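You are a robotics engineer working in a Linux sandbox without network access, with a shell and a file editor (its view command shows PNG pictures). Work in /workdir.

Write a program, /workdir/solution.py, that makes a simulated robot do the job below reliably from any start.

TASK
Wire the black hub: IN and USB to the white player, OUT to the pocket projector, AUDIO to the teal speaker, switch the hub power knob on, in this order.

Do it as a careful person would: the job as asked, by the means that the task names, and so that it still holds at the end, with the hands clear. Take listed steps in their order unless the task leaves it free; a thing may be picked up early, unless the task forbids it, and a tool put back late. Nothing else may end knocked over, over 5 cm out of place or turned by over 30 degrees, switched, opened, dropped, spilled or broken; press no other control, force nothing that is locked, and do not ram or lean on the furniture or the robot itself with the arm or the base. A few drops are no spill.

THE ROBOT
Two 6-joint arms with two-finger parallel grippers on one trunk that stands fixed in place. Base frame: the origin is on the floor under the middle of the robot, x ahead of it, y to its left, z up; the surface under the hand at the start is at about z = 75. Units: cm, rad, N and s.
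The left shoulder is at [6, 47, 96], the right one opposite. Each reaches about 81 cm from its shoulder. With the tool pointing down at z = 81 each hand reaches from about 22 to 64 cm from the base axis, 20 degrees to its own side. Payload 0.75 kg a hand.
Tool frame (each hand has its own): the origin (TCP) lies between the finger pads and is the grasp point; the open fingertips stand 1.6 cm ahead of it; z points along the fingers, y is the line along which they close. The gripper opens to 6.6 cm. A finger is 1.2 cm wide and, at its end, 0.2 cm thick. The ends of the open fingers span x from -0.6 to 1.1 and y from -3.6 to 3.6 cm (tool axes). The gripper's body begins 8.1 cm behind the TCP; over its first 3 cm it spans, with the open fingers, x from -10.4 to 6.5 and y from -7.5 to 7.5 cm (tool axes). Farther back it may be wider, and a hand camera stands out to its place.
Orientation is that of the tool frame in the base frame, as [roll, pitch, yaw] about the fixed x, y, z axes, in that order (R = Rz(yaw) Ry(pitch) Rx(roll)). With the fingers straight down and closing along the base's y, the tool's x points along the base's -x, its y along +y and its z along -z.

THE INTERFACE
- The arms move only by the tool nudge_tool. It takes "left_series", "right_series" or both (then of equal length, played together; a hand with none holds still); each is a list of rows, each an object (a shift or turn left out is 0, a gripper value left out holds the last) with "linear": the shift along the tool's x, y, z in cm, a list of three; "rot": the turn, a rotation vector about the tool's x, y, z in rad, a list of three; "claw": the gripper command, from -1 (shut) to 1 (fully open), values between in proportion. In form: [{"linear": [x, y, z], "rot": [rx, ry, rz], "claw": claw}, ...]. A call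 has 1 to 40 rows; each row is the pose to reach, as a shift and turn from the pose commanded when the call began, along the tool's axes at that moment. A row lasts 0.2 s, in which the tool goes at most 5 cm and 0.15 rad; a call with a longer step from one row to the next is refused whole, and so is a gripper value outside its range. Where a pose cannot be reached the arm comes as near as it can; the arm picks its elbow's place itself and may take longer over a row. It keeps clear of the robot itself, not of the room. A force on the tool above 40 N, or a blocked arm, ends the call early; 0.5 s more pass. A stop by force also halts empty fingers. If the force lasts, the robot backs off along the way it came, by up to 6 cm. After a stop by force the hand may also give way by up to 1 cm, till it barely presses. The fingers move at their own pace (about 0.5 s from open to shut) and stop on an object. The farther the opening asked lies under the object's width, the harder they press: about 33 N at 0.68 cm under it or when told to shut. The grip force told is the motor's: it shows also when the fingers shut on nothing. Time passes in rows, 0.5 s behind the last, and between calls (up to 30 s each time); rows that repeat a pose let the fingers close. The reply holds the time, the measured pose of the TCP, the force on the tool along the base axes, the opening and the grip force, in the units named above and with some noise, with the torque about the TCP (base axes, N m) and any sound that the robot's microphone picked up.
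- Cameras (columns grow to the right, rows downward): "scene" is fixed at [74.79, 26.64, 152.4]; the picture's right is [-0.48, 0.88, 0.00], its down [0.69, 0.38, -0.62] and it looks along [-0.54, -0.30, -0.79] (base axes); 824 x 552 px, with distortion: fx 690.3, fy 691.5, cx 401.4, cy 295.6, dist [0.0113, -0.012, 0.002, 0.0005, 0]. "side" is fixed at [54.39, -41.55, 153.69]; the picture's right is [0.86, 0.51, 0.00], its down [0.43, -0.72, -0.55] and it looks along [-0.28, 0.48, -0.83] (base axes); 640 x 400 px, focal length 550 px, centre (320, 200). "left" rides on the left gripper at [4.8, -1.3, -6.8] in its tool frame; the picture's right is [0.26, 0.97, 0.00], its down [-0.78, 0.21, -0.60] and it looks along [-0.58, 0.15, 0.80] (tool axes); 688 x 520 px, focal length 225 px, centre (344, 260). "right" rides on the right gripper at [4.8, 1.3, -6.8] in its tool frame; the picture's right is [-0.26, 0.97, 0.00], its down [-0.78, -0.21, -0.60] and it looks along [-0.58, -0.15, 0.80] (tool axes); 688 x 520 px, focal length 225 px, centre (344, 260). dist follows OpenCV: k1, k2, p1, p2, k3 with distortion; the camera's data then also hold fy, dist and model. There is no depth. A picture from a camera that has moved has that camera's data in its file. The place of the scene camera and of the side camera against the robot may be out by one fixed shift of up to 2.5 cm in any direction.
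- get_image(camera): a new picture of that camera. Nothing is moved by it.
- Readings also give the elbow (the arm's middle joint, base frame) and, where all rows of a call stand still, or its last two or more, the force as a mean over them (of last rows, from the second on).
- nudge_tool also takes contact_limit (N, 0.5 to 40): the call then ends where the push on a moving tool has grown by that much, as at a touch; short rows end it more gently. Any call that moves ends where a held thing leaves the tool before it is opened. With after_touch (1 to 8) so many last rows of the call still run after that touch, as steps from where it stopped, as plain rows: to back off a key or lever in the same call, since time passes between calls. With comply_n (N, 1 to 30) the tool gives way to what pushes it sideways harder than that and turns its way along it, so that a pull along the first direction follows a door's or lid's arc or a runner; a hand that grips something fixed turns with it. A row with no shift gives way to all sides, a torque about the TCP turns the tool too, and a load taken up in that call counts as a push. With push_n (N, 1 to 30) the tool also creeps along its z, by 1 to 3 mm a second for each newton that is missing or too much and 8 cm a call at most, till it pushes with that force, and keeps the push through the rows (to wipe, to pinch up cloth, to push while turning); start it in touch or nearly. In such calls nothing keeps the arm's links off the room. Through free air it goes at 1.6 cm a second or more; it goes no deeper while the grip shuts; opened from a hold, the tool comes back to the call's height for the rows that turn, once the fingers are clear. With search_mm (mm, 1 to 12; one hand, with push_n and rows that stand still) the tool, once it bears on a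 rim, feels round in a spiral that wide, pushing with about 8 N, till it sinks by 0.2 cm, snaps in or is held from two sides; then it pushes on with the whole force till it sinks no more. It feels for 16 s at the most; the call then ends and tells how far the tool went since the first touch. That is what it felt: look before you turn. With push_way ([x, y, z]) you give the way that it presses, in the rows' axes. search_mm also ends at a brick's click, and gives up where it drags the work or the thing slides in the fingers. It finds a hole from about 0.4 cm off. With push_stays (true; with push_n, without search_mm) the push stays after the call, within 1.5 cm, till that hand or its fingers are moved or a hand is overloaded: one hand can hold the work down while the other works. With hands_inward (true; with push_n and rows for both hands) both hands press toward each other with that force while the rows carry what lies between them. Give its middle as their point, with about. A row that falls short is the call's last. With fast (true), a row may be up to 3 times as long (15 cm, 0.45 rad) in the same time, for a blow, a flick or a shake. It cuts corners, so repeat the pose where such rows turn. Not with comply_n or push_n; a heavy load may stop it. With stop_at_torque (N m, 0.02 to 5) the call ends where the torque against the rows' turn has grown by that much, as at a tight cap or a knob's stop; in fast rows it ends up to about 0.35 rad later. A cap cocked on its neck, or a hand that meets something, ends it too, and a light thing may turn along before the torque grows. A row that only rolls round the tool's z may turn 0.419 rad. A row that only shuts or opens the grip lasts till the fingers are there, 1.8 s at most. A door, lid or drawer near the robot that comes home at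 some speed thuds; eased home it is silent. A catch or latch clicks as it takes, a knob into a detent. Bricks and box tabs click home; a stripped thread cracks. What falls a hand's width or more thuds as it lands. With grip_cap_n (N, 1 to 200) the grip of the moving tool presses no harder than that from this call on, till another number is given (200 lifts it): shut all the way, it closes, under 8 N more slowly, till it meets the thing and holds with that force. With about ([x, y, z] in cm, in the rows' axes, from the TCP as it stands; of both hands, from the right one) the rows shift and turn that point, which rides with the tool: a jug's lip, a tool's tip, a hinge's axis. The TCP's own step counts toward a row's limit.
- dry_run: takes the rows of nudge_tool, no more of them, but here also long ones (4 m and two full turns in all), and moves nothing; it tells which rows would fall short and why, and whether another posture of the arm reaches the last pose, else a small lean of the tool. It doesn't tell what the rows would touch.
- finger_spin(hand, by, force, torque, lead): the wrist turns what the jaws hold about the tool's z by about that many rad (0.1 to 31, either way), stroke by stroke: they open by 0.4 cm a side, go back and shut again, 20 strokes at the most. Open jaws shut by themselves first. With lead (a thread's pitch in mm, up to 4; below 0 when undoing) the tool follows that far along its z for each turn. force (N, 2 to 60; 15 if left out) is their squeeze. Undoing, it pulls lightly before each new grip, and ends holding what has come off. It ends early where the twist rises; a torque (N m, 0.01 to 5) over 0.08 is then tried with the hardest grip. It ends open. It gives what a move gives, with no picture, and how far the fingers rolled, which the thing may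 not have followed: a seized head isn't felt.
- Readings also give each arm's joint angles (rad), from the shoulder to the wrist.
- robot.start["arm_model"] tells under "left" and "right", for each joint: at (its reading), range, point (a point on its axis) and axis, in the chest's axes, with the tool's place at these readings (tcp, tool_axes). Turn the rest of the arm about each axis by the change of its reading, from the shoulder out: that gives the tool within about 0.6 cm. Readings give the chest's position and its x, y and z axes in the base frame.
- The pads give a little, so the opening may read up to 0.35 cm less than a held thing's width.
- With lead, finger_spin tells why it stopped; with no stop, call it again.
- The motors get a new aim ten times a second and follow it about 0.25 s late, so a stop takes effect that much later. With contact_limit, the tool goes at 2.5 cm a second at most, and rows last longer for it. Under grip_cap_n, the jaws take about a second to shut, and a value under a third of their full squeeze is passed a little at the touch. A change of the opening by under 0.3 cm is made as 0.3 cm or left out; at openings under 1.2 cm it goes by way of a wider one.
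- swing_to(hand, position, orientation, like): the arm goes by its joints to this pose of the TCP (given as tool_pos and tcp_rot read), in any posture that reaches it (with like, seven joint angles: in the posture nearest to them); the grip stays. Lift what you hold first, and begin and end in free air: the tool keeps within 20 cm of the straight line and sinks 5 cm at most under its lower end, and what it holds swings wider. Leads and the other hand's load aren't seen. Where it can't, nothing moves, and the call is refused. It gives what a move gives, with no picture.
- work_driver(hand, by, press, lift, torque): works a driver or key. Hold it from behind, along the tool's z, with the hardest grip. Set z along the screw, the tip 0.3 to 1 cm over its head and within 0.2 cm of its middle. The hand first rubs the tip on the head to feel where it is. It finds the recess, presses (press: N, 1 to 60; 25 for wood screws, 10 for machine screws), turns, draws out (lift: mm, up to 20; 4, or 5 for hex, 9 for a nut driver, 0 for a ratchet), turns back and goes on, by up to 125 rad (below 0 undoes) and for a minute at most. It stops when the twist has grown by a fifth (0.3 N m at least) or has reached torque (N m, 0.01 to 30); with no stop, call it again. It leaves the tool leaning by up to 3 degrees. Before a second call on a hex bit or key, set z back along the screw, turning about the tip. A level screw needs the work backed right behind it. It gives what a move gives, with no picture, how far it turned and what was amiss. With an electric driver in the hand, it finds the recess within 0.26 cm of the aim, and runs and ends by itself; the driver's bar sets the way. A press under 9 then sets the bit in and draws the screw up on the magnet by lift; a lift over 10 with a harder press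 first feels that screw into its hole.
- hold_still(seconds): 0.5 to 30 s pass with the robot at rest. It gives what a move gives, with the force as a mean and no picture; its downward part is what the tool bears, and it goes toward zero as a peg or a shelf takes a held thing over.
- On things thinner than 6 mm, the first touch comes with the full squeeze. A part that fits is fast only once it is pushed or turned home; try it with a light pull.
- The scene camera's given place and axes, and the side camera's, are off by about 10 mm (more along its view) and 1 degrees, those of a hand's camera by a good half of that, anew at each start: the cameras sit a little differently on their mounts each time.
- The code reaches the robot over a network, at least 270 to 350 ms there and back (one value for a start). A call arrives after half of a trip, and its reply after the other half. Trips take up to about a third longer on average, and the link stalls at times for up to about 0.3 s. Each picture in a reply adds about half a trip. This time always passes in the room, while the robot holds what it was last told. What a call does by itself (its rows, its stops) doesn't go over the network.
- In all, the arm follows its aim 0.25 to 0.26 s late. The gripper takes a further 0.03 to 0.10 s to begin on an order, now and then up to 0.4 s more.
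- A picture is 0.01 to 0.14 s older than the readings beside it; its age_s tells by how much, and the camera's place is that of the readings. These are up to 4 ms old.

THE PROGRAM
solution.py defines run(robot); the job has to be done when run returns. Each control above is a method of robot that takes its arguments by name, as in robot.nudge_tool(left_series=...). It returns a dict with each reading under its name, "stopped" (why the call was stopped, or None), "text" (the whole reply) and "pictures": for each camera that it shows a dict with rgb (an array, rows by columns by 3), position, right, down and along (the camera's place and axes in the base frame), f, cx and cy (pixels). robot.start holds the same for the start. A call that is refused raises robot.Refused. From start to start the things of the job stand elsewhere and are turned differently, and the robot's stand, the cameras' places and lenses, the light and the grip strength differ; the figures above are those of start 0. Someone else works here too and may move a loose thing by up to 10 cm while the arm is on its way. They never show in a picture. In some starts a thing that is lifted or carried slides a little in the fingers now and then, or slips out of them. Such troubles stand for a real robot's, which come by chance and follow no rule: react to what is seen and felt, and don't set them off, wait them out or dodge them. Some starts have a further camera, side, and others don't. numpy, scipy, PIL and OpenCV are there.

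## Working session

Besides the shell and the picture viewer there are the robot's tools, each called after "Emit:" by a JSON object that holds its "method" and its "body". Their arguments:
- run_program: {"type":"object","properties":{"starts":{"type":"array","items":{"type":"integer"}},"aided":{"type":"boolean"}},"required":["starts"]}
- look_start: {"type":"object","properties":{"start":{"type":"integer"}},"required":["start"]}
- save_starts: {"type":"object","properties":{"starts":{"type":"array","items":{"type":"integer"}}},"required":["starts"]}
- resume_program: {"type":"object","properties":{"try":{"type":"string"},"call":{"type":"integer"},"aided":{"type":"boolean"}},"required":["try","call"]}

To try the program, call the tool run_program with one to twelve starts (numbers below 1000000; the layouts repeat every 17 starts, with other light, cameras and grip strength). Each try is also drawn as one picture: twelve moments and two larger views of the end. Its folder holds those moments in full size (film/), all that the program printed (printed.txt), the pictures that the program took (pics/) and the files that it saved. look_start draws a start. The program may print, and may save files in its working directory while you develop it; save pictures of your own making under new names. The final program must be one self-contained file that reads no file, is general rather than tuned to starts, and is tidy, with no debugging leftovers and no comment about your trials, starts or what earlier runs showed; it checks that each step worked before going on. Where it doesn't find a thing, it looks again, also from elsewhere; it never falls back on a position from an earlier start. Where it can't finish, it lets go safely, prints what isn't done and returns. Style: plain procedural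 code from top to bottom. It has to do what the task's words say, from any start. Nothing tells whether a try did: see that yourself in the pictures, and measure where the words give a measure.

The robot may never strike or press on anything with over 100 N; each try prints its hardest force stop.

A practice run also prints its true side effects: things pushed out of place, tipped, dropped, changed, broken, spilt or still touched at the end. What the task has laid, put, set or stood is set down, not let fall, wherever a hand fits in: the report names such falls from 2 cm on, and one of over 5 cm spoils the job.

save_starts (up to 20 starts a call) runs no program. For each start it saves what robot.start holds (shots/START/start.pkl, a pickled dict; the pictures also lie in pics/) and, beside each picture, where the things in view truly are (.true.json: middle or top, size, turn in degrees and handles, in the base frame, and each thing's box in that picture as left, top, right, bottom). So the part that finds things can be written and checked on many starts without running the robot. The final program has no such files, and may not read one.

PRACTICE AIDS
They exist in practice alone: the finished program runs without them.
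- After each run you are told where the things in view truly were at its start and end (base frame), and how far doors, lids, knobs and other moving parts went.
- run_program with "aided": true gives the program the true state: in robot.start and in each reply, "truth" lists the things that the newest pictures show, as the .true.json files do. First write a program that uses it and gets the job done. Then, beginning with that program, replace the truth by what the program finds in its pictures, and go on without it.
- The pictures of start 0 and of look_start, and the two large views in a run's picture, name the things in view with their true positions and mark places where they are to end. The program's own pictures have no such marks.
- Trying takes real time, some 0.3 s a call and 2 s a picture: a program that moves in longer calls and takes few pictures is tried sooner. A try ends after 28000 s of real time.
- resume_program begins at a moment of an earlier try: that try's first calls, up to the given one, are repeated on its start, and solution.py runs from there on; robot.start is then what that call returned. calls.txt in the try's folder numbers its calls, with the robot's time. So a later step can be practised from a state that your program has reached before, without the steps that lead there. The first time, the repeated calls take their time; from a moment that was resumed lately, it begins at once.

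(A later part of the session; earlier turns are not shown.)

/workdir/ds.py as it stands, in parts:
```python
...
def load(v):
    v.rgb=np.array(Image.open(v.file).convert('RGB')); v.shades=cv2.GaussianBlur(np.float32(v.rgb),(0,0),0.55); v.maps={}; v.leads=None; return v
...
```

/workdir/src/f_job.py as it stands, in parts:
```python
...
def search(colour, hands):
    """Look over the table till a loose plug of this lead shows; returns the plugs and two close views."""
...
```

Emit:
{"method": "run_program", "body": {"starts": [204,206,207,209,213,218,219,208,215,205,210,211], "aided": false}}

```text
start 204: the program ran to its end; ended at 716 s after 434 calls; force stops 0; side effects: none; picture: runs/016_start204/film.png
truly, at the start (base frame, cm): red video lead middle [35.3, 9.6, 75.3]; red video plug middle [42.0, 20.7, 75.6], turned -22.0 degrees; red video plug middle [38.1, 22.3, 75.6], turned -22.0 degrees; white power lead middle [25.7, 12.5, 75.2]; white power plug middle [32.2, 23.8, 75.5], turned -21.0 degrees; white power plug middle [28.2, 25.3, 75.5], turned -21.0 degrees; blue video lead middle [40.0, -4.1, 75.3]; blue video plug middle [43.2, -16.7, 75.6], turned -176.0 degrees; blue video plug middle [39.0, -17.0, 75.6], turned -176.0 degrees; green audio lead middle [26.8, -8.6, 75.3]; green audio plug middle [33.5, -20.1, 75.6], turned -159.0 degrees; green audio plug middle [29.6, -21.6, 75.6], turned -159.0 degrees; hub power knob middle [52.0, 4.0, 82.0], turned to 0.0 degrees (shut 0.0, open 90.0); cross bit middle [67.5, 10.0, 77.1], turned -90.0 degrees
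truly, at the end (base frame, cm): red video lead middle [33.8, 13.9, 78.2]; red video plug middle [45.0, 20.3, 79.6], turned -89.0 degrees; red video plug middle [45.0, 6.5, 79.6], turned -91.0 degrees; white power lead middle [33.7, 17.3, 77.6]; white power plug middle [45.0, 25.7, 79.6], turned -90.0 degrees; white power plug middle [45.0, 11.5, 79.6], turned -89.0 degrees; blue video lead middle [34.4, -6.3, 77.5]; blue video plug middle [45.0, -13.4, 79.6], turned -93.0 degrees; blue video plug middle [45.0, 1.4, 79.6], turned -89.0 degrees; green audio lead middle [35.7, -13.8, 77.4]; green audio plug middle [45.3, -26.5, 79.6], turned -90.0 degrees; green audio plug middle [45.3, -3.5, 79.6], turned -90.0 degrees; hub power knob middle [52.0, 4.0, 82.0], turned to 90.0 degrees (shut 0.0, open 90.0); purple swab tube middle [32.5, 57.5, 78.7], turned -90.0 degrees; yellow cloth middle [45.9, 65.7, 76.6], its own corners [[45.9, 75.2, 75.1], [40.9, 67.6, 75.1], [41.4, 59.1, 76.1], [53.4, 69.7, 75.3]], 32% lying open
truly, parts that move: hub power knob turns from 0 (shut) to 90 (open) degrees: 0 at the start, 0 to 90 on the way, 90 at the end

start 206: the program ran to its end; ended at 718 s after 444 calls; force stops 0; side effects: none; picture: runs/016_start206/film.png
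truly, at the start (base frame, cm): red video lead middle [42.6, 2.8, 75.3]; red video plug middle [47.0, 14.9, 75.6], turned -10.0 degrees; red video plug middle [43.0, 15.9, 75.6], turned -11.0 degrees; white power lead middle [38.6, 14.9, 75.3]; white power plug middle [47.4, 24.7, 75.5], turned -27.0 degrees; white power plug middle [43.6, 26.6, 75.5], turned -27.0 degrees; blue video lead middle [43.9, -22.8, 75.4]; blue video plug middle [47.1, -35.3, 75.6], turned -173.0 degrees; blue video plug middle [43.0, -35.8, 75.6], turned -173.0 degrees; green audio lead middle [45.2, -11.4, 76.0]; green audio plug middle [38.3, -22.5, 75.6], turned -29.0 degrees; green audio plug middle [35.0, -18.7, 75.6], turned -65.0 degrees; hub power knob middle [57.0, -1.0, 82.0], turned to 0.0 degrees (shut 0.0, open 90.0)
truly, at the end (base frame, cm): red video lead middle [38.7, 8.2, 77.4]; red video plug middle [50.0, 15.2, 79.6], turned -87.0 degrees; red video plug middle [50.0, 1.5, 79.6], turned -91.0 degrees; white power lead middle [38.8, 14.0, 77.6]; white power plug middle [50.0, 20.7, 79.6], turned -90.0 degrees; white power plug middle [50.0, 6.5, 79.6], turned -90.0 degrees; blue video lead middle [41.2, -13.4, 77.2]; blue video plug middle [50.0, -18.5, 79.6], turned -90.0 degrees; blue video plug middle [50.0, -3.6, 79.6], turned -89.0 degrees; green audio lead middle [39.7, -18.5, 78.7]; green audio plug middle [50.2, -31.5, 79.7], turned -88.0 degrees; green audio plug middle [50.3, -8.5, 79.6], turned 90.0 degrees; hub power knob middle [57.0, -1.0, 82.0], turned to 90.0 degrees (shut 0.0, open 90.0); purple swab tube middle [37.5, 52.5, 78.7], turned -90.0 degrees; blue spray bottle middle [34.5, 58.0, 79.1], turned -90.0 degrees; green lens brush middle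 [37.5, 63.2, 79.4], turned -90.0 degrees
truly, parts that move: hub power knob turns from 0 (shut) to 90 (open) degrees: 0 at the start, 0 to 90 on the way, 90 at the end

start 207: the program ran to its end; ended at 709 s after 433 calls; force stops 0; side effects: none; picture: runs/016_start207/film.png
truly, at the start (base frame, cm): red video lead middle [47.1, 10.2, 75.3]; red video plug middle [47.2, 23.2, 75.6], turned 9.0 degrees; red video plug middle [43.1, 22.5, 75.6], turned 9.0 degrees; white power lead middle [31.8, -0.2, 75.3]; white power plug middle [37.1, 11.7, 75.5], turned -15.0 degrees; white power plug middle [33.0, 12.8, 75.5], turned -15.0 degrees; blue video lead middle [43.3, -20.3, 75.4]; blue video plug middle [46.8, -32.7, 75.6], turned -174.0 degrees; blue video plug middle [42.7, -33.3, 75.6], turned -174.0 degrees; green audio lead middle [40.7, -17.6, 75.6]; green audio plug middle [38.0, -30.8, 75.6], turned 164.0 degrees; green audio plug middle [33.6, -28.4, 75.6], turned 159.0 degrees; hub power knob middle [57.0, -1.0, 82.0], turned to 0.0 degrees (shut 0.0, open 90.0)
truly, at the end (base frame, cm): red video lead middle [38.9, 8.7, 78.0]; red video plug middle [50.0, 15.2, 79.6], turned -89.0 degrees; red video plug middle [50.0, 1.6, 79.6], turned -91.0 degrees; white power lead middle [38.8, 12.4, 77.6]; white power plug middle [50.0, 20.7, 79.6], turned -90.0 degrees; white power plug middle [50.0, 6.5, 79.6], turned -89.0 degrees; blue video lead middle [40.8, -13.4, 77.1]; blue video plug middle [50.0, -18.5, 79.6], turned -90.0 degrees; blue video plug middle [50.0, -3.6, 79.6], turned -89.0 degrees; green audio lead middle [39.6, -18.4, 78.6]; green audio plug middle [50.2, -8.5, 79.6], turned -90.0 degrees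; green audio plug middle [50.3, -31.5, 79.6], turned 91.0 degrees; hub power knob middle [57.0, -1.0, 82.0], turned to 90.0 degrees (shut 0.0, open 90.0); purple swab tube middle [37.5, 52.5, 78.7], turned -90.0 degrees; blue spray bottle middle [34.5, 58.0, 79.1], turned -90.0 degrees; green lens brush middle [37.5, 63.2, 79.4], turned -90.0 degrees
truly, parts that move: hub power knob turns from 0 (shut) to 90 (open) degrees: 0 at the start, 0 to 90 on the way, 90 at the end

start 209: the program ran to its end; ended at 737 s after 447 calls; force stops 0; side effects: none; picture: runs/016_start209/film.png
truly, at the start (base frame, cm): red video lead middle [41.6, 6.4, 78.4]; red video plug middle [41.3, 16.4, 75.6], turned 16.0 degrees; red video plug middle [37.2, 15.3, 75.6], turned 16.0 degrees; white power lead middle [30.2, 18.7, 75.3]; white power plug middle [36.2, 30.2, 75.5], turned -18.0 degrees; white power plug middle [32.2, 31.5, 75.5], turned -18.0 degrees; blue video lead middle [38.6, -16.2, 75.3]; blue video plug middle [41.3, -28.4, 75.6], turned 180.0 degrees; blue video plug middle [37.2, -29.6, 75.6], turned -178.0 degrees; green audio lead middle [37.2, -6.8, 75.4]; green audio plug middle [38.4, -20.0, 75.6], turned 180.0 degrees; green audio plug middle [34.7, -19.6, 75.6], turned 179.0 degrees; hub power knob middle [52.0, 4.0, 82.0], turned to 0.0 degrees (shut 0.0, open 90.0)
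truly, at the end (base frame, cm): red video lead middle [35.2, 14.5, 79.8]; red video plug middle [45.0, 6.5, 79.6], turned -91.0 degrees; red video plug middle [45.0, 20.3, 79.6], turned -90.0 degrees; white power lead middle [33.7, 18.7, 77.6]; white power plug middle [45.1, 25.7, 79.6], turned -90.0 degrees; white power plug middle [45.0, 11.6, 79.6], turned -92.0 degrees; blue video lead middle [37.2, -3.2, 77.7]; blue video plug middle [45.0, -13.5, 79.6], turned -91.0 degrees; blue video plug middle [45.0, 1.5, 79.6], turned -89.0 degrees; green audio lead middle [34.1, -13.8, 77.5]; green audio plug middle [45.3, -3.5, 79.6], turned -90.0 degrees; green audio plug middle [45.3, -26.5, 79.6], turned -90.0 degrees; hub power knob middle [52.0, 4.0, 82.0], turned to 90.0 degrees (shut 0.0, open 90.0)
truly, parts that move: hub power knob turns from 0 (shut) to 90 (open) degrees: 0 at the start, 0 to 90 on the way, 90 at the end; focus ring turns from 0 (shut) to 120 (open) degrees: 20 at the start, 20 to 20 on the way, 20 at the end

start 213: the program ran to its end; ended at 891 s after 516 calls; force stops 0; side effects: none; picture: runs/016_start213/film.png
truly, at the start (base frame, cm): red video lead middle [38.3, 11.4, 75.4]; red video plug middle [42.0, 23.9, 75.6], turned -7.0 degrees; red video plug middle [37.8, 24.4, 75.6], turned -7.0 degrees; white power lead middle [43.5, 24.1, 77.8]; white power plug middle [41.3, 36.6, 75.5], turned 31.0 degrees; white power plug middle [37.7, 34.4, 75.5], turned 31.0 degrees; blue video lead middle [39.8, -2.3, 75.4]; blue video plug middle [40.8, -15.3, 75.6], turned 175.0 degrees; blue video plug middle [36.7, -14.9, 75.6], turned 174.0 degrees; green audio lead middle [29.6, 2.1, 75.3]; green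 audio plug middle [30.9, -11.1, 75.6], turned 177.0 degrees; green audio plug middle [26.7, -10.8, 75.6], turned 177.0 degrees; hub power knob middle [52.0, 9.0, 82.0], turned to 0.0 degrees (shut 0.0, open 90.0); cross bit middle [67.5, 15.0, 77.1], turned -90.0 degrees; cross-head screwdriver middle [72.5, 26.4, 76.1], turned 85.0 degrees; video lead plug middle [62.0, -2.1, 75.5], turned 0.0 degrees
truly, at the end (base frame, cm): red video lead middle [35.2, 15.7, 77.4]; red video plug middle [45.0, 25.3, 79.6], turned -89.0 degrees; red video plug middle [45.0, 11.5, 79.6], turned -91.0 degrees; white power lead middle [35.4, 20.3, 77.4]; white power plug middle [45.0, 16.6, 79.6], turned -91.0 degrees; white power plug middle [45.0, 30.7, 79.6], turned -89.0 degrees; blue video lead middle [35.9, 3.0, 77.7]; blue video plug middle [45.0, -8.5, 79.6], turned -91.0 degrees; blue video plug middle [45.0, 6.5, 79.6], turned -89.0 degrees; green audio lead middle [35.5, -10.1, 77.9]; green audio plug middle [45.2, -21.5, 79.6], turned -89.0 degrees; green audio plug middle [45.2, 1.5, 79.6], turned -90.0 degrees; hub power knob middle [52.0, 9.0, 82.0], turned to 90.0 degrees (shut 0.0, open 90.0); purple swab tube middle [32.5, 62.5, 78.7], turned -90.0 degrees; blue spray bottle middle [29.5, 68.0, 79.1], turned -90.0 degrees
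truly, parts that move: hub power knob turns from 0 (shut) to 90 (open) degrees: 0 at the start, 0 to 90 on the way, 90 at the end
player VIDEO: the plug has turned in the fingers
projector VIDEO: the fingers closed to 0.00 cm

start 218: the program ran to its end; ended at 745 s after 451 calls; force stops 0; side effects: none; picture: runs/016_start218/film.png
truly, at the start (base frame, cm): red video lead middle [46.7, -6.7, 75.4]; red video plug middle [45.5, 6.1, 75.6], turned 19.0 degrees; red video plug middle [40.5, 4.9, 75.6], turned 27.0 degrees; white power lead middle [39.6, 16.1, 75.3]; white power plug middle [45.2, 27.8, 75.5], turned -17.0 degrees; white power plug middle [41.2, 29.0, 75.5], turned -17.0 degrees; blue video lead middle [45.9, -11.4, 75.5]; blue video plug middle [47.0, -24.8, 75.6], turned 164.0 degrees; blue video plug middle [41.0, -23.0, 75.6], turned 178.0 degrees; green audio lead middle [39.9, -25.7, 75.3]; green audio plug middle [47.1, -36.2, 75.6], turned 165.0 degrees; green audio plug middle [43.0, -35.1, 75.6], turned 165.0 degrees; hub power knob middle [57.0, -1.0, 82.0], turned to 0.0 degrees (shut 0.0, open 90.0)
truly, at the end (base frame, cm): red video lead middle [38.8, 4.7, 77.4]; red video plug middle [50.0, 1.5, 79.6], turned -91.0 degrees; red video plug middle [50.0, 15.1, 79.6], turned -85.0 degrees; white power lead middle [38.7, 13.5, 77.6]; white power plug middle [50.0, 20.7, 79.6], turned -89.0 degrees; white power plug middle [50.0, 6.5, 79.6], turned -90.0 degrees; blue video lead middle [41.1, -7.4, 78.3]; blue video plug middle [50.0, -3.5, 79.6], turned -90.0 degrees; blue video plug middle [50.0, -18.4, 79.5], turned -93.0 degrees; green audio lead middle [41.5, -19.9, 77.8]; green audio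 plug middle [50.3, -31.5, 79.6], turned -90.0 degrees; green audio plug middle [50.3, -8.5, 79.6], turned -90.0 degrees; hub power knob middle [57.0, -1.0, 82.0], turned to 90.0 degrees (shut 0.0, open 90.0); purple swab tube middle [37.5, 52.5, 78.7], turned -90.0 degrees; blue spray bottle middle [34.5, 58.0, 79.1], turned -90.0 degrees; green lens brush middle [37.5, 63.2, 79.4], turned -90.0 degrees
truly, parts that move: hub power knob turns from 0 (shut) to 90 (open) degrees: 0 at the start, 0 to 90 on the way, 90 at the end; focus ring turns from 0 (shut) to 120 (open) degrees: 20 at the start, 20 to 20 on the way, 20 at the end

start 219: the program ran to its end; ended at 740 s after 445 calls; force stops 0; side effects: none; picture: runs/016_start219/film.png
truly, at the start (base frame, cm): red video lead middle [47.5, 6.8, 75.8]; red video plug middle [47.5, 20.5, 75.6], turned 9.0 degrees; red video plug middle [43.1, 18.1, 75.6], turned 2.0 degrees; white power lead middle [45.3, 26.7, 75.3]; white power plug middle [44.0, 39.6, 75.5], turned 15.0 degrees; white power plug middle [40.0, 38.5, 75.5], turned 15.0 degrees; blue video lead middle [47.5, -5.2, 75.3]; blue video plug middle [47.5, -18.2, 75.6], turned 165.0 degrees; blue video plug middle [43.1, -17.5, 75.6], turned 172.0 degrees; green audio lead middle [34.5, -11.2, 75.3]; green audio plug middle [39.0, -23.7, 75.6], turned -169.0 degrees; green audio plug middle [34.9, -24.4, 75.6], turned -169.0 degrees; hub power knob middle [57.0, 9.0, 82.0], turned to 0.0 degrees (shut 0.0, open 90.0); video lead plug middle [67.0, -2.1, 75.5], turned 0.0 degrees
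truly, at the end (base frame, cm): red video lead middle [39.3, 17.7, 77.4]; red video plug middle [50.0, 25.2, 79.6], turned -88.0 degrees; red video plug middle [49.9, 11.6, 79.6], turned -92.0 degrees; white power lead middle [44.4, 19.6, 77.4]; white power plug middle [50.0, 30.7, 79.6], turned -90.0 degrees; white power plug middle [49.9, 16.6, 79.6], turned -91.0 degrees; blue video lead middle [39.5, -0.6, 77.8]; blue video plug middle [50.0, 6.5, 79.6], turned -89.0 degrees; blue video plug middle [50.0, -8.4, 79.6], turned -92.0 degrees; green audio lead middle [38.9, -10.0, 77.5]; green audio plug middle [50.3, 1.5, 79.6], turned -89.0 degrees; green audio plug middle [50.2, -21.5, 79.7], turned -90.0 degrees; hub power knob middle [57.0, 9.0, 82.0], turned to 90.0 degrees (shut 0.0, open 90.0); purple swab tube middle [37.5, 62.5, 78.7], turned -90.0 degrees; blue spray bottle middle [34.5, 68.0, 79.1], turned -90.0 degrees; green lens brush middle [37.5, 73.2, 79.4], turned -90.0 degrees
truly, parts that move: hub power knob turns from 0 (shut) to 90 (open) degrees: 0 at the start, 0 to 90 on the way, 90 at the end; focus ring turns from 0 (shut) to 120 (open) degrees: 20 at the start, 20 to 20 on the way, 20 at the end

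start 208: the program ran to its end; ended at 864 s after 564 calls; force stops 0; side effects: none; picture: runs/016_start208/film.png
truly, at the start (base frame, cm): red video lead middle [46.5, 5.3, 75.3]; red video plug middle [47.7, 18.2, 75.6], turned 4.0 degrees; red video plug middle [43.5, 17.9, 75.6], turned 4.0 degrees; white power lead middle [39.1, 13.4, 75.3]; white power plug middle [37.9, 26.3, 75.5], turned 15.0 degrees; white power plug middle [33.8, 25.3, 75.5], turned 15.0 degrees; blue video lead middle [45.7, -19.1, 75.3]; blue video plug middle [47.7, -31.9, 75.6], turned 179.0 degrees; blue video plug middle [43.5, -31.9, 75.6], turned 179.0 degrees; green audio lead middle [32.6, -14.0, 75.3]; green audio plug middle [36.2, -26.7, 75.6], turned -174.0 degrees; green audio plug middle [32.0, -27.2, 75.6], turned -174.0 degrees; hub power knob middle [57.0, -1.0, 82.0], turned to 0.0 degrees (shut 0.0, open 90.0)
truly, at the end (base frame, cm): red video lead middle [37.8, 8.2, 77.3]; red video plug middle [50.0, 1.5, 79.6], turned -90.0 degrees; red video plug middle [50.0, 15.3, 79.6], turned -90.0 degrees; white power lead middle [38.3, 13.3, 77.2]; white power plug middle [50.0, 6.6, 79.6], turned -91.0 degrees; white power plug middle [50.1, 20.7, 79.6], turned -90.0 degrees; blue video lead middle [38.9, -10.8, 77.4]; blue video plug middle [50.0, -18.4, 79.6], turned -92.0 degrees; blue video plug middle [50.0, -3.5, 79.6], turned -90.0 degrees; green audio lead middle [38.9, -20.0, 77.5]; green audio plug middle [50.3, -8.5, 79.6], turned -90.0 degrees; green audio plug middle [50.3, -31.5, 79.6], turned -90.0 degrees; hub power knob middle [57.0, -1.0, 82.0], turned to 90.0 degrees (shut 0.0, open 90.0); purple swab tube middle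 [37.5, 52.5, 78.7], turned -90.0 degrees
truly, parts that move: hub power knob turns from 0 (shut) to 90 (open) degrees: 0 at the start, 0 to 90 on the way, 90 at the end; focus ring turns from 0 (shut) to 120 (open) degrees: 20 at the start, 20 to 20 on the way, 20 at the end

start 215: the program ran to its end; ended at 643 s after 402 calls; force stops 0; side effects: none; picture: runs/016_start215/film.png
truly, at the start (base frame, cm): red video lead middle [37.9, -2.1, 75.4]; red video plug middle [42.5, 9.7, 75.6], turned -9.0 degrees; red video plug middle [38.1, 11.2, 75.6], turned -10.0 degrees; white power lead middle [38.6, 17.2, 75.3]; white power plug middle [42.8, 29.5, 75.5], turned -10.0 degrees; white power plug middle [38.6, 30.3, 75.5], turned -10.0 degrees; blue video lead middle [39.5, -12.1, 75.4]; blue video plug middle [41.3, -25.0, 75.6], turned 176.0 degrees; blue video plug middle [36.9, -24.7, 75.6], turned 179.0 degrees; green audio lead middle [36.9, -21.9, 75.4]; green audio plug middle [36.8, -35.2, 75.6], turned 170.0 degrees; green audio plug middle [32.7, -34.3, 75.6], turned 171.0 degrees; hub power knob middle [52.0, -1.0, 82.0], turned to 0.0 degrees (shut 0.0, open 90.0); video lead plug middle [62.0, -12.0, 75.5], turned 0.0 degrees
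truly, at the end (base frame, cm): red video lead middle [34.1, 4.3, 77.4]; red video plug middle [45.0, 1.5, 79.6], turned -89.0 degrees; red video plug middle [45.0, 15.3, 79.6], turned -89.0 degrees; white power lead middle [34.7, 12.5, 77.7]; white power plug middle [45.0, 20.7, 79.6], turned -90.0 degrees; white power plug middle [45.0, 6.5, 79.6], turned -91.0 degrees; blue video lead middle [35.4, -8.9, 77.8]; blue video plug middle [45.0, -18.5, 79.6], turned -91.0 degrees; blue video plug middle [45.0, -3.5, 79.6], turned -89.0 degrees; green audio lead middle [34.2, -18.3, 77.5]; green audio plug middle [45.3, -8.5, 79.6], turned -90.0 degrees; green audio plug middle [45.3, -31.5, 79.6], turned -90.0 degrees; hub power knob middle [52.0, -1.0, 82.0], turned to 90.0 degrees (shut 0.0, open 90.0); purple swab tube middle [32.5, 52.5, 78.7], turned -90.0 degrees; blue spray bottle middle [29.5, 58.0, 79.1], turned -90.0 degrees; green lens brush middle [32.5, 63.2, 79.4], turned -90.0 degrees
truly, parts that move: hub power knob turns from 0 (shut) to 90 (open) degrees: 0 at the start, 0 to 90 on the way, 90 at the end; focus ring turns from 0 (shut) to 120 (open) degrees: 20 at the start, 20 to 20 on the way, 20 at the end

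start 205: the program ran to its end; ended at 674 s after 401 calls; force stops 0; side effects: none; picture: runs/016_start205/film.png
truly, at the start (base frame, cm): red video lead middle [42.2, 3.2, 75.3]; red video plug middle [40.5, 16.3, 75.6], turned 27.0 degrees; red video plug middle [36.8, 14.4, 75.6], turned 27.0 degrees; white power lead middle [33.5, 17.7, 75.3]; white power plug middle [38.0, 30.2, 75.5], turned -1.0 degrees; white power plug middle [33.8, 30.3, 75.5], turned -1.0 degrees; blue video lead middle [39.7, -9.4, 75.3]; blue video plug middle [42.4, -22.3, 75.6], turned 165.0 degrees; blue video plug middle [38.4, -21.3, 75.6], turned 165.0 degrees; green audio lead middle [27.7, -10.6, 75.3]; green audio plug middle [32.8, -22.8, 75.6], turned -167.0 degrees; green audio plug middle [28.7, -23.8, 75.6], turned -167.0 degrees; hub power knob middle [52.0, 4.0, 82.0], turned to 0.0 degrees (shut 0.0, open 90.0)
truly, at the end (base frame, cm): red video lead middle [33.1, 15.6, 77.5]; red video plug middle [45.0, 6.5, 79.6], turned -91.0 degrees; red video plug middle [44.9, 20.1, 79.6], turned -86.0 degrees; white power lead middle [34.0, 17.8, 77.6]; white power plug middle [45.0, 25.7, 79.6], turned -90.0 degrees; white power plug middle [45.0, 11.5, 79.6], turned -90.0 degrees; blue video lead middle [34.1, -5.4, 77.3]; blue video plug middle [45.0, -13.5, 79.6], turned -91.0 degrees; blue video plug middle [45.0, 1.5, 79.6], turned -90.0 degrees; green audio lead middle [35.7, -14.9, 77.7]; green audio plug middle [45.3, -26.5, 79.6], turned -90.0 degrees; green audio plug middle [45.3, -3.5, 79.6], turned -89.0 degrees; hub power knob middle [52.0, 4.0, 82.0], turned to 90.0 degrees (shut 0.0, open 90.0); purple swab tube middle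 [32.5, 57.5, 78.7], turned -90.0 degrees; blue spray bottle middle [29.5, 63.0, 79.1], turned -90.0 degrees; green lens brush middle [32.5, 68.2, 79.4], turned -90.0 degrees
truly, parts that move: hub power knob turns from 0 (shut) to 90 (open) degrees: 0 at the start, 0 to 90 on the way, 90 at the end

start 210: the program ran to its end; ended at 653 s after 403 calls; force stops 0; side effects: none; picture: runs/016_start210/film.png
truly, at the start (base frame, cm): red video lead middle [36.4, 1.0, 75.4]; red video plug middle [42.9, 11.6, 75.6], turned -13.0 degrees; red video plug middle [37.7, 14.6, 75.6], turned -14.0 degrees; white power lead middle [38.2, 24.7, 75.3]; white power plug middle [45.1, 35.9, 75.5], turned -18.0 degrees; white power plug middle [41.1, 37.2, 75.5], turned -18.0 degrees; blue video lead middle [38.8, -4.8, 75.4]; blue video plug middle [40.4, -17.6, 75.6], turned 177.0 degrees; blue video plug middle [36.5, -17.6, 75.6], turned 180.0 degrees; green audio lead middle [30.7, -17.9, 75.3]; green audio plug middle [36.6, -29.7, 75.6], turned -163.0 degrees; green audio plug middle [32.6, -31.0, 75.6], turned -163.0 degrees; hub power knob middle [52.0, 4.0, 82.0], turned to 0.0 degrees (shut 0.0, open 90.0)
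truly, at the end (base frame, cm): red video lead middle [35.4, 10.5, 77.6]; red video plug middle [45.0, 20.3, 79.6], turned -89.0 degrees; red video plug middle [45.0, 6.5, 79.6], turned -91.0 degrees; white power lead middle [34.1, 18.0, 77.6]; white power plug middle [45.0, 25.7, 79.6], turned -89.0 degrees; white power plug middle [45.0, 11.5, 79.6], turned -91.0 degrees; blue video lead middle [36.6, -1.6, 77.8]; blue video plug middle [45.0, -13.5, 79.6], turned -91.0 degrees; blue video plug middle [45.0, 1.4, 79.6], turned -89.0 degrees; green audio lead middle [35.8, -15.0, 77.6]; green audio plug middle [45.3, -26.5, 79.6], turned -90.0 degrees; green audio plug middle [45.3, -3.5, 79.6], turned -90.0 degrees; hub power knob middle [52.0, 4.0, 82.0], turned to 90.0 degrees (shut 0.0, open 90.0); purple swab tube middle [32.5, 57.5, 78.7], turned -90.0 degrees; yellow cloth middle [45.9, 65.7, 76.6], its own corners [[45.9, 75.2, 75.1], [40.9, 67.6, 75.1], [41.4, 59.1, 76.1], [53.4, 69.7, 75.3]], 32% lying open
truly, parts that move: hub power knob turns from 0 (shut) to 90 (open) degrees: 0 at the start, 0 to 90 on the way, 90 at the end; focus ring turns from 0 (shut) to 120 (open) degrees: 20 at the start, 20 to 20 on the way, 20 at the end

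start 211: the program ran to its end; ended at 715 s after 451 calls; force stops 0; side effects: none; picture: runs/016_start211/film.png
truly, at the start (base frame, cm): red video lead middle [35.0, 1.6, 75.3]; red video plug middle [41.7, 12.7, 75.6], turned -22.0 degrees; red video plug middle [37.8, 14.3, 75.6], turned -22.0 degrees; white power lead middle [26.7, 15.7, 75.3]; white power plug middle [32.6, 27.2, 75.5], turned -18.0 degrees; white power plug middle [28.6, 28.5, 75.5], turned -18.0 degrees; blue video lead middle [41.8, -8.0, 75.3]; blue video plug middle [42.4, -21.1, 75.6], turned 169.0 degrees; blue video plug middle [38.3, -20.3, 75.6], turned 169.0 degrees; green audio lead middle [38.5, -16.1, 75.5]; green audio plug middle [35.0, -28.5, 75.6], turned 157.0 degrees; green audio plug middle [31.1, -26.8, 75.6], turned 157.0 degrees; hub power knob middle [52.0, 4.0, 82.0], turned to 0.0 degrees (shut 0.0, open 90.0); video lead plug middle [62.0, -7.0, 75.5], turned 0.0 degrees
truly, at the end (base frame, cm): red video lead middle [33.8, 13.9, 78.2]; red video plug middle [45.0, 20.3, 79.6], turned -90.0 degrees; red video plug middle [45.0, 6.5, 79.6], turned -90.0 degrees; white power lead middle [33.7, 17.2, 77.6]; white power plug middle [45.0, 25.7, 79.6], turned -89.0 degrees; white power plug middle [45.0, 11.5, 79.6], turned -90.0 degrees; blue video lead middle [35.0, -6.4, 77.5]; blue video plug middle [45.0, -13.5, 79.6], turned -91.0 degrees; blue video plug middle [45.0, 1.5, 79.6], turned -89.0 degrees; green audio lead middle [36.2, -12.9, 77.9]; green audio plug middle [45.3, -26.5, 79.6], turned -91.0 degrees; green audio plug middle [45.3, -3.5, 79.6], turned -89.0 degrees; hub power knob middle [52.0, 4.0, 82.0], turned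 to 90.0 degrees (shut 0.0, open 90.0); purple swab tube middle [32.5, 57.5, 78.7], turned -90.0 degrees; blue spray bottle middle [29.5, 63.0, 79.1], turned -90.0 degrees; green lens brush middle [32.5, 68.2, 79.4], turned -90.0 degrees
truly, parts that move: hub power knob turns from 0 (shut) to 90 (open) degrees: 0 at the start, 0 to 90 on the way, 90 at the end; top desk pedestal drawer slides from 0 (shut) to 455 (open) mm: 0 at the start, 0 to 0 on the way, 0 at the end
```

```bash
cd /workdir && cat > t21.py <<'EOF'
import pickle, glob, numpy as np, sys
for d in sorted(glob.glob('runs/%s_start*' % sys.argv[1])):
    D = pickle.load(open(d + '/dev.pkl', 'rb'))
    knob = [u for u in D['start']['truth'] if 'knob' in u['name']][0]['centre']
    out = []
    for col, y in (('red', 16.3), ('blue', -17.5)):
        seq = []
        for v in D['views']:
            for t in v['truth'] or []:
                if t['name'].startswith(col) and t['name'].endswith('plug'):
                    c = np.array(t['centre']) - [knob[0] - 5, knob[1], 75]
                    if abs(c[1] - y) < 0.6 and abs(c[2] - 4.6) < 0.4 and c[0] > -5:
                        s = (v['tag'][:4], round(t['yaw'] + 90), round(c[0], 1))
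                        if not seq or seq[-1][1:] != s[1:]: seq.append(s)
        out.append(' '.join('%s:%d@%.1f' % s for s in seq))
    print(d[-3:], knob[:2], ' | '.join(out))
EOF
python3 t21.py 015
```

```text
103 [52.0, 4.0] held:0@-4.4 insp:0@-2.0 insp:1@-2.0 | held:0@-4.2 insp:-1@-2.0
106 [57.0, -1.0] held:0@-4.4 insp:0@-2.0 held:1@-2.0 | held:1@-4.4 insp:0@-2.0 insp:-1@-2.0
108 [52.0, 4.0] held:0@-4.2 insp:1@-2.0 insp:0@-2.0 held:1@-2.0 | held:0@-4.3 insp:-4@-2.1
109 [52.0, 4.0] held:0@-4.4 insp:0@-2.0 held:1@-2.0 held:2@-2.0 insp:1@-2.0 | held:0@-4.3 insp:0@-2.0
110 [52.0, 4.0] held:0@-4.3 insp:0@-2.0 | held:0@-4.2 insp:0@-2.0
112 [52.0, 4.0] held:0@-4.2 insp:0@-2.0 | held:0@-4.3 insp:0@-2.1 held:-1@-2.1 held:-2@-2.1 insp:-3@-2.1 held:-4@-2.1 insp:-5@-2.1
113 [52.0, -1.0] held:0@-4.3 insp:0@-2.0 held:1@-2.0 held:0@-2.0 insp:1@-2.0 | held:0@-4.4 insp:0@-2.0 held:-1@-2.0
114 [52.0, 4.0] held:1@-4.4 insp:0@-2.0 held:1@-2.0 held:2@-2.0 held:3@-2.0 insp:4@-2.0 | held:0@-4.3 insp:0@-2.0 grip:-1@-2.0
115 [52.0, 4.0] held:0@-4.4 insp:0@-2.0 held:1@-2.0 held:0@-2.0 | held:0@-4.1 insp:-1@-2.0 held:-2@-2.0 held:-4@-2.0
118 [52.0, 4.0] held:0@-4.2 insp:0@-2.0 | held:0@-4.0 insp:0@-2.0 insp:-1@-2.0
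```

View /workdir/runs/016_start218/film.png

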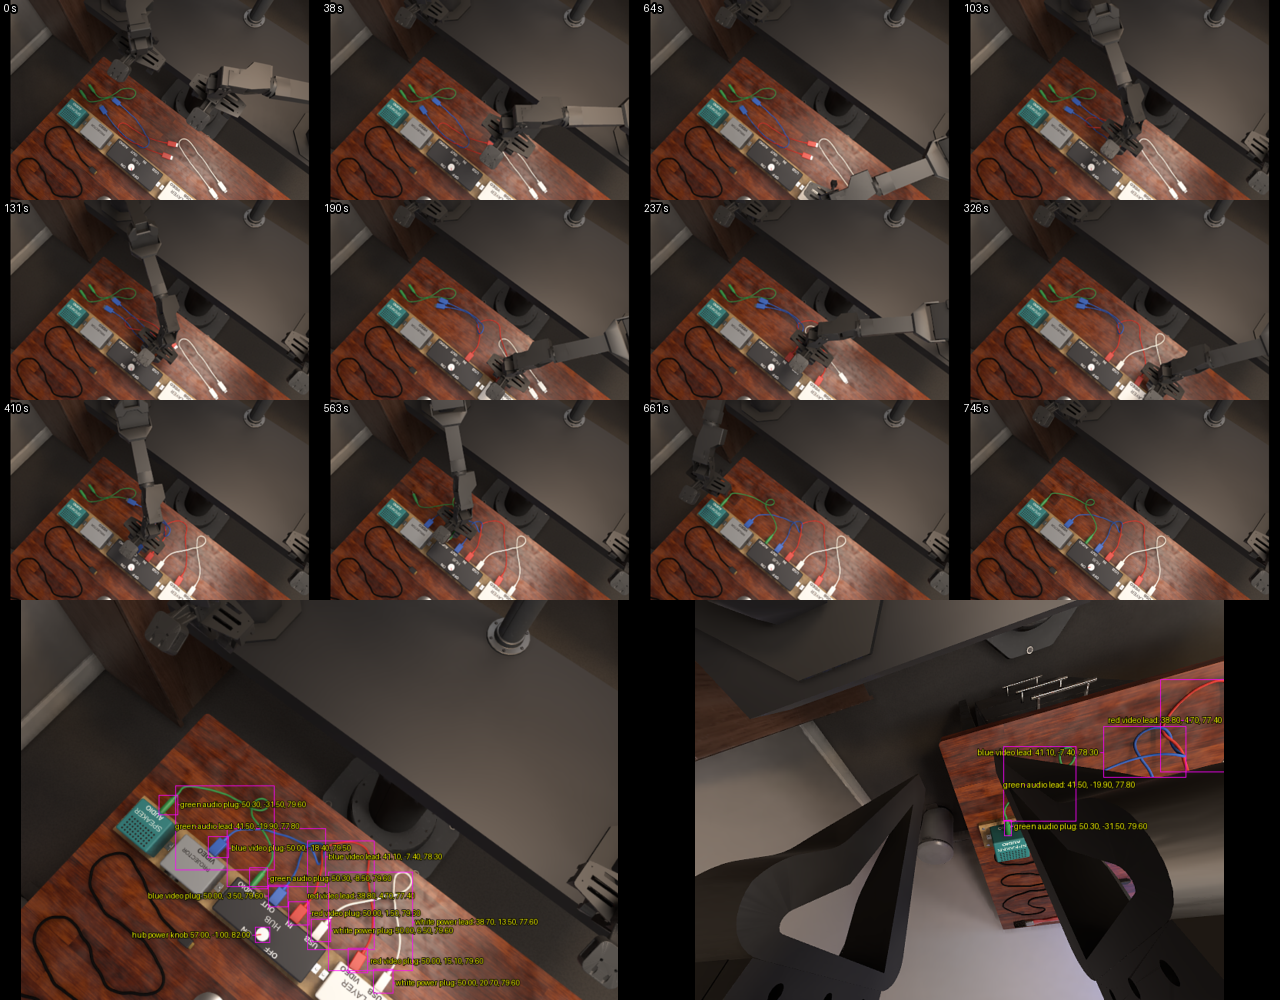

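```bash
cd /workdir && cat > t22.py <<'EOF'
import pickle, glob, numpy as np, sys
for d, col, y in (('015_start112', 'blue', -17.5), ('015_start114', 'red', 16.3), ('015_start115', 'blue', -17.5), ('015_start108', 'blue', -17.5)):
    D = pickle.load(open('runs/' + d + '/dev.pkl', 'rb'))
    knob = [u for u in D['start']['truth'] if 'knob' in u['name']][0]['centre']
    seq = []
    for v in D['views']:
        for t in v['truth'] or []:
            if t['name'].startswith(col) and t['name'].endswith('plug'):
                c = np.array(t['centre']) - [knob[0] - 5, knob[1], 75]
                if abs(c[1] - y) < 0.6 and abs(c[2] - 4.6) < 0.4 and c[0] > -3:
                    tt = [r.get('time_s') for _, _, r in D['calls'][:v['n']] if r.get('time_s')][-1]
                    seq.append('%ds:%s' % (tt, t['yaw'] + 90))
                    last = t
    print(d, ' '.join(seq)); print(last)
EOF
python3 t22.py; grep -h "gap projector\|gap player VIDEO" runs/015_start*/notes.txt | cut -c1-150
```

```text
015_start112 470s:0.0 473s:0.0 476s:0.0 479s:0.0 487s:0.0 493s:0.0 495s:0.0 498s:0.0 503s:0.0 505s:-1.0 527s:-2.0 560s:-3.0 563s:-3.0 566s:-3.0 569s:-3.0 577s:-3.0 584s:-3.0 585s:-3.0 589s:-4.0 594s:-4.0 596s:-4.0 635s:-5.0 638s:-5.0 646s:-5.0 649s:-5.0 652s:-5.0 655s:-5.0 663s:-5.0 666s:-5.0 669s:-5.0 677s:-5.0 699s:-5.0
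{'name': 'blue video plug', 'centre': [44.9, -13.3, 79.5], 'size': [2.0, 1.2, 5.3], 'yaw': -95.0, 'tilt': 92, 'foot_top_z': [78.8, 80.2]}
015_start114 191s:0.0 193s:0.0 197s:0.0 199s:0.0 208s:0.0 214s:0.0 216s:0.0 220s:1.0 224s:2.0 226s:3.0 253s:4.0 256s:4.0 259s:4.0 262s:4.0 270s:4.0 277s:4.0 278s:4.0 282s:4.0 287s:4.0 289s:4.0 314s:4.0 321s:4.0 324s:4.0 326s:4.0 334s:4.0 340s:4.0 342s:4.0 346s:4.0 351s:4.0 353s:4.0 371s:4.0 399s:4.0 402s:4.0 406s:4.0 409s:4.0 417s:4.0 424s:4.0 425s:4.0 429s:4.0 433s:4.0 435s:4.0 466s:4.0 469s:4.0 473s:4.0 475s:4.0 483s:4.0 489s:4.0 491s:4.0 494s:4.0 499s:4.0 501s:4.0 534s:4.0 537s:4.0 540s:4.0 543s:4.0 551s:4.0 557s:4.0 558s:4.0 562s:4.0 566s:4.0 568s:4.0 590s:4.0 612s:4.0 644s:4.0 648s:4.0 656s:4.0 658s:4.0 661s:4.0 664s:4.0 672s:4.0 675s:4.0 678s:4.0 686s:4.0 706s:4.0
{'name': 'red video plug', 'centre': [45.0, 20.1, 79.6], 'size': [2.0, 1.2, 5.3], 'yaw': -86.0, 'tilt': 91, 'foot_top_z': [78.9, 80.2]}
015_start115 536s:-1.0 539s:-1.0 543s:-1.0 545s:-1.0 554s:-1.0 560s:-1.0 562s:-1.0 565s:-2.0 571s:-2.0 573s:-2.0 596s:-4.0 627s:-4.0 630s:-4.0 633s:-4.0 636s:-4.0 645s:-4.0 652s:-4.0 653s:-4.0 657s:-4.0 662s:-4.0 665s:-4.0 698s:-4.0 702s:-4.0 710s:-4.0 712s:-4.0 715s:-4.0 719s:-4.0 727s:-4.0 730s:-4.0 733s:-4.0 741s:-4.0 764s:-4.0
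{'name': 'blue video plug', 'centre': [45.0, -13.3, 79.6], 'size': [2.0, 1.2, 5.3], 'yaw': -94.0, 'tilt': 91, 'foot_top_z': [78.9, 80.2]}
015_start108 468s:-4.0 470s:-4.0 474s:-4.0 477s:-4.0 484s:-4.0 490s:-4.0 492s:-4.0 496s:-4.0 501s:-4.0 504s:-4.0 539s:-4.0 542s:-4.0 545s:-4.0 548s:-4.0 556s:-4.0 562s:-4.0 564s:-4.0 568s:-4.0 573s:-4.0 575s:-4.0 608s:-4.0 612s:-4.0 620s:-4.0 623s:-4.0 625s:-4.0 629s:-4.0 638s:-4.0 640s:-4.0 643s:-4.0 651s:-4.0 673s:-4.0
{'name': 'blue video plug', 'centre': [44.9, -13.3, 79.7], 'size': [2.0, 1.2, 5.3], 'yaw': -94.0, 'tilt': 89, 'foot_top_z': [79.0, 80.3]}
116 194s gap player VIDEO [0 0.04 -0.06] [0.05 1.79 -0.17] 1.00 || est-true [0.25 0.04 -0.01] yaw 0 tilt 89
309 503s gap projector VIDEO [0.01 0.06 -0.02] [0.19 1.01 -0.54] 0.95 || est-true [0.26 0.07 0.01] yaw -1 tilt 89
404 655s gap player VIDEO [-0.01 0.02 -0.06] [0.03 1.76 0.33] 1.00 || est-true [0.24 0.01 -0] yaw 1 tilt 90
413 671s gap projector VIDEO [-0.01 0.04 -0.04] [0.06 1.39 -0.79] 0.97 || est-true [0.24 0.07 0.01] yaw -1 tilt 90
144 239s gap player VIDEO [-0 0.02 -0.05] [0.16 1.61 0.19] 1.00 || est-true [0.25 0.02 -0.1] yaw 0 tilt 89
310 509s gap projector VIDEO [-0.03 0.03 -0.01] [-0.14 0.23 0.44] 1.00 || est-true [0.22 0.01 0.1] yaw 0 tilt 92
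440 710s gap player VIDEO [-0.03 0.03 -0.06] [0.01 1.94 0.67] 1.00 || est-true [0.22 0.01 -0] yaw 1 tilt 91
449 727s gap projector VIDEO [-0.02 0.03 0.02] [0.12 -0.29 -1.18] 1.00 || est-true [0.23 0.07 0.11] yaw -1 tilt 91
116 192s gap player VIDEO [0.01 0.02 -0.04] [0.05 1.31 0.33] 1.00 || est-true [0.26 0.01 -0] yaw 1 tilt 90
294 468s gap projector VIDEO [-0.12 0.06 -0.09] [-0.06 3.79 -3.78] 0.98 || est-true [0.24 -0.03 -0.07] yaw -4 tilt 89
388 621s gap player VIDEO [-0.01 0.03 -0.06] [0.36 1.8 0.58] 1.00 || est-true [0.24 0.01 -0] yaw 1 tilt 90
397 638s gap projector VIDEO [-0.12 0.07 -0.09] [-0.1 3.97 -3.89] 0.97 || est-true [0.24 -0.01 -0.07] yaw -4 tilt 89
116 196s gap player VIDEO [-0.04 0.04 -0.04] [0.03 1.12 -0.4] 1.00 || est-true [0.21 0.05 -0.01] yaw 0 tilt 90
280 458s gap projector VIDEO [0 0.03 0.06] [0.35 -1.89 -0.07] 1.00 || est-true [0.25 0.03 0] yaw 0 tilt 91
405 650s gap player VIDEO [-0.06 0.03 -0.07] [0.11 2.18 1.23] 1.00 || est-true [0.19 0.1 -0] yaw 1 tilt 91
414 667s gap projector VIDEO [-0.01 0.01 0.03] [0.12 -0.91 -0.39] 1.00 || est-true [0.24 0.03 0] yaw 0 tilt 91
115 189s gap player VIDEO [-0.02 0.03 -0.05] [0.15 1.45 -0.13] 1.00 || est-true [0.23 0.04 -0.01] yaw 0 tilt 90
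293 465s gap projector VIDEO [-0.04 0.02 0.02] [0.16 -0.48 -0.48] 0.97 || est-true [0.21 0.03 0] yaw 0 tilt 89
389 617s gap player VIDEO [-0 0.04 -0.04] [0.11 0.99 -0.11] 1.00 || est-true [0.25 0.04 -0.01] yaw 0 tilt 90
398 634s gap projector VIDEO [-0.06 0.01 0.02] [0.18 -0.41 -0.41] 0.97 || est-true [0.19 0.02 0] yaw 0 tilt 89
117 199s gap player VIDEO [0.02 0.02 0] [-0.05 -0.2 -0.11] 1.00 || est-true [0.27 0.02 -0] yaw 0 tilt 90
284 470s gap projector VIDEO [-0.13 -0.01 -0.01] [-0.05 0.03 0.3] 0.99 || est-true [0.22 -0.01 -0.01] yaw 0 tilt 91
398 647s gap player VIDEO [-0 0.03 -0.01] [-0.03 0.18 -0.07] 1.00 || est-true [0.25 0.03 -0.01] yaw 0 tilt 90
407 664s gap projector VIDEO [-0.15 0.04 -0.06] [0.16 2.63 -3.69] 0.97 || est-true [0.2 -0.05 0.12] yaw -5 tilt 92
114 192s gap player VIDEO [-0 -0.02 -0.01] [-0.06 0.62 0.28] 1.00 || est-true [0.25 -0.02 0.01] yaw 0 tilt 90
293 473s gap projector VIDEO [-0.04 0.01 -0.02] [-0.19 0.43 -0.11] 0.99 || est-true [0.21 0.02 -0] yaw 0 tilt 90
402 648s gap player VIDEO [0.01 0.01 -0.01] [0.1 0.6 0.87] 1.00 || est-true [0.26 -0.01 0] yaw 1 tilt 90
411 665s gap projector VIDEO [-0.04 0.01 -0.02] [0.02 0.8 -0.69] 0.97 || est-true [0.21 0.03 0] yaw -1 tilt 90
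116 191s gap player VIDEO [-0.08 0.02 -0.02] [-0.02 0.52 0.05] 1.00 || est-true [0.17 0.02 -0] yaw 0 tilt 90
296 467s gap projector VIDEO [0.02 0.01 -0.04] [-0.19 1.19 -0.14] 1.00 || est-true [0.27 0.01 -0.1] yaw 0 tilt 88
424 656s gap player VIDEO [-0.1 -0.02 -0.05] [-0.09 2.35 3.62] 1.00 || est-true [0.16 0.07 0.02] yaw 4 tilt 91
433 673s gap projector VIDEO [0 0.02 -0.02] [-0.05 0.81 -0.65] 1.00 || est-true [0.25 0.04 0] yaw -1 tilt 90
116 196s gap player VIDEO [-0 0.02 -0.03] [0.1 0.93 -0.13] 1.00 || est-true [0.25 0.02 -0] yaw 0 tilt 89
327 537s gap projector VIDEO [-0.05 0.04 -0] [0.02 0.37 -0.85] 1.00 || est-true [0.2 0.06 0.01] yaw -1 tilt 90
436 710s gap player VIDEO [-0 0.02 -0.02] [0.17 0.56 0.47] 1.00 || est-true [0.25 0 -0] yaw 0 tilt 90
445 727s gap projector VIDEO [-0.05 0.08 -0.05] [0.06 2.85 -3.61] 0.97 || est-true [0.2 -0.01 0.03] yaw -4 tilt 91
155 265s gap player VIDEO [0.01 0.02 -0.03] [0.1 0.96 -0.04] 1.00 || est-true [0.26 0.02 -0] yaw 0 tilt 89
319 536s gap projector VIDEO [-0.01 0.01 -0] [-0.17 0.2 -0.44] 1.00 || est-true [0.24 0.02 -0.1] yaw 0 tilt 89
415 694s gap player VIDEO [-0.01 0.03 -0.03] [-0.07 0.92 0.19] 1.00 || est-true [0.24 0.03 -0.01] yaw 0 tilt 90
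424 711s gap projector VIDEO [-0.02 0.02 0.01] [0.01 -0 -0.88] 0.99 || est-true [0.23 0.05 0.01] yaw -1 tilt 90
```

```bash
cd /workdir && cat > t23.py <<'EOF'
import re, glob, sys, numpy as np, collections
rows = collections.defaultdict(list)
for pre in sys.argv[1:]:
  for d in sorted(glob.glob('runs/%s_start*' % pre)):
    res, gaps = {}, collections.defaultdict(list)
    for l in open(d + '/notes.txt'):
        m = re.search(r'RESULT (\w+ \w+) snap (\d+) \[(.*)\]', l)
        if m: res[m[1]] = (int(m[2]), float(m[3].split()[-1])); gaps[m[1]] = []
        m = re.search(r' gap (\w+ \w+) \[(\S+) \S+ \S+\] \[\S+ (\S+) (\S+)\] (\S+)', l)
        if m and float(m[5]) > 0.4: gaps[m[1]].append(-float(m[2]))
    for k in res:
        if gaps[k]: rows[k].append((d[-3:], *res[k], gaps[k][0], gaps[k][-1]))
for k, r in rows.items():
    print(k.ljust(16), 'first', ' '.join('%d' % round(100 * x[3]) for x in r), '| last', ' '.join('%d' % round(100 * x[4]) for x in r), '| hand', ' '.join('%d' % round(100 * x[2]) for x in r))
EOF
python3 t23.py 012 015; grep -h "TEXT" runs/015_start112/notes.txt | cut -d' ' -f3- | sort | uniq -c | sort -rn | head
```

```text
hub IN           first 0 1 2 1 -1 -5 0 -4 -1 0 -2 2 11 -2 | last 0 1 4 9 0 2 4 1 -4 4 -5 8 13 -4 | hand 9 3 1 -16 5 4 7 2 15 6 5 1 19 -5
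player VIDEO     first -2 -1 -3 2 0 0 -1 4 2 -2 0 8 0 -1 | last 3 -1 1 1 1 3 1 6 0 0 -1 10 0 1 | hand -18 -2 -1 2 -3 -6 5 5 3 4 8 4 3 -1
hub USB          first 0 3 14 3 -2 -3 0 4 2 -1 -2 2 -2 -2 | last 0 3 12 2 2 0 0 7 2 1 0 3 4 -3 | hand -2 5 17 7 -1 3 -1 10 13 5 -6 5 -8 -4
player USB       first -2 7 -1 4 2 2 -1 -2 7 0 -1 3 0 2 | last 1 7 1 3 0 2 3 -3 9 0 3 2 0 3 | hand 1 12 2 4 -34 2 -6 -6 14 10 -23 1 1 6
hub OUT          first 0 2 8 -6 0 -7 -2 1 -3 7 -7 4 2 -4 | last 1 2 1 -2 2 -1 0 5 -7 9 0 2 8 -7 | hand 2 20 16 -8 7 -16 13 4 1 13 -2 1 -3 -13
projector VIDEO  first 1 -2 6 0 -1 3 12 0 4 13 4 -2 5 1 | last 0 -2 11 2 1 2 12 1 6 15 4 0 5 2 | hand -1 -14 1 -19 7 8 13 1 6 14 8 -28 12 7
hub AUDIO        first -5 -4 -8 -10 -4 -9 -7 -3 -8 -5 -7 -3 -5 -8 | last -2 -4 -6 -12 -4 -7 -6 -6 -6 -4 -5 -6 -4 -5 | hand -12 -55 -17 -9 -26 -5 -29 6 -17 -12 -19 -15 -5 2
speaker AUDIO    first 5 4 7 -9 -6 -2 -7 1 -1 5 -6 -9 -3 | last 6 5 5 -6 -10 0 -4 3 -2 5 -7 -7 2 | hand 4 -125 -13 -42 -27 -7 27 -96 -95 -6 21 0 -40
      8 TEXT heard: snap
```

```bash
cd /workdir && ls runs/016_start208 | head; ls runs/016_start208/pics | wc -l; sed -n 60,64p runs/016_start208/calls.txt | cut -c1-260; ls runs/016_start208/pics/*.png | sed -E 's/.*\/([0-9]+)_(.).*/\1\2/' | tr '\n' ' '; grep -n "snap\|thud" runs/016_start208/calls.txt | cut -c1-60
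```

```text
calls.txt
film
film.png
pics
printed.txt
solution.py
240
60 105.4 s nudge_tool
61 106.6 s nudge_tool
62 107.8 s nudge_tool
63 109.0 s nudge_tool
64 110.4 s nudge_tool
000l 000r 000s 000s 004r 006r 009r 012r 014r 017r 019r 022r 026l 028l 031l 033l 036l 039l 041l 044l 046l 049l 051l 054l 060l 062l 065l 068l 070l 094l 097l 099l 101l 104l 109l 112l 114l 116l 119l 142l 145l 147l 149l 152l 157l 159l 162l 164l 166l 189l 192l 194l 196l 199l 204l 206l 208l 211l 213l 228l 249l 253r 255r 257r 259r 265r 267r 269r 271r 273r 296r 298r 300r 302r 304r 310r 312r 314r 316r 318r 339r 342r 344r 346r 348r 353r 355r 358r 360r 362r 380r 397r 422r 425r 427r 429r 431r 436r 438r 440r 442r 445r 462r 480r 497r 515r 533r 550r 574r 576r 579l 581l 583l 585l 589r 591r 593r 595r 605r 616r 
```

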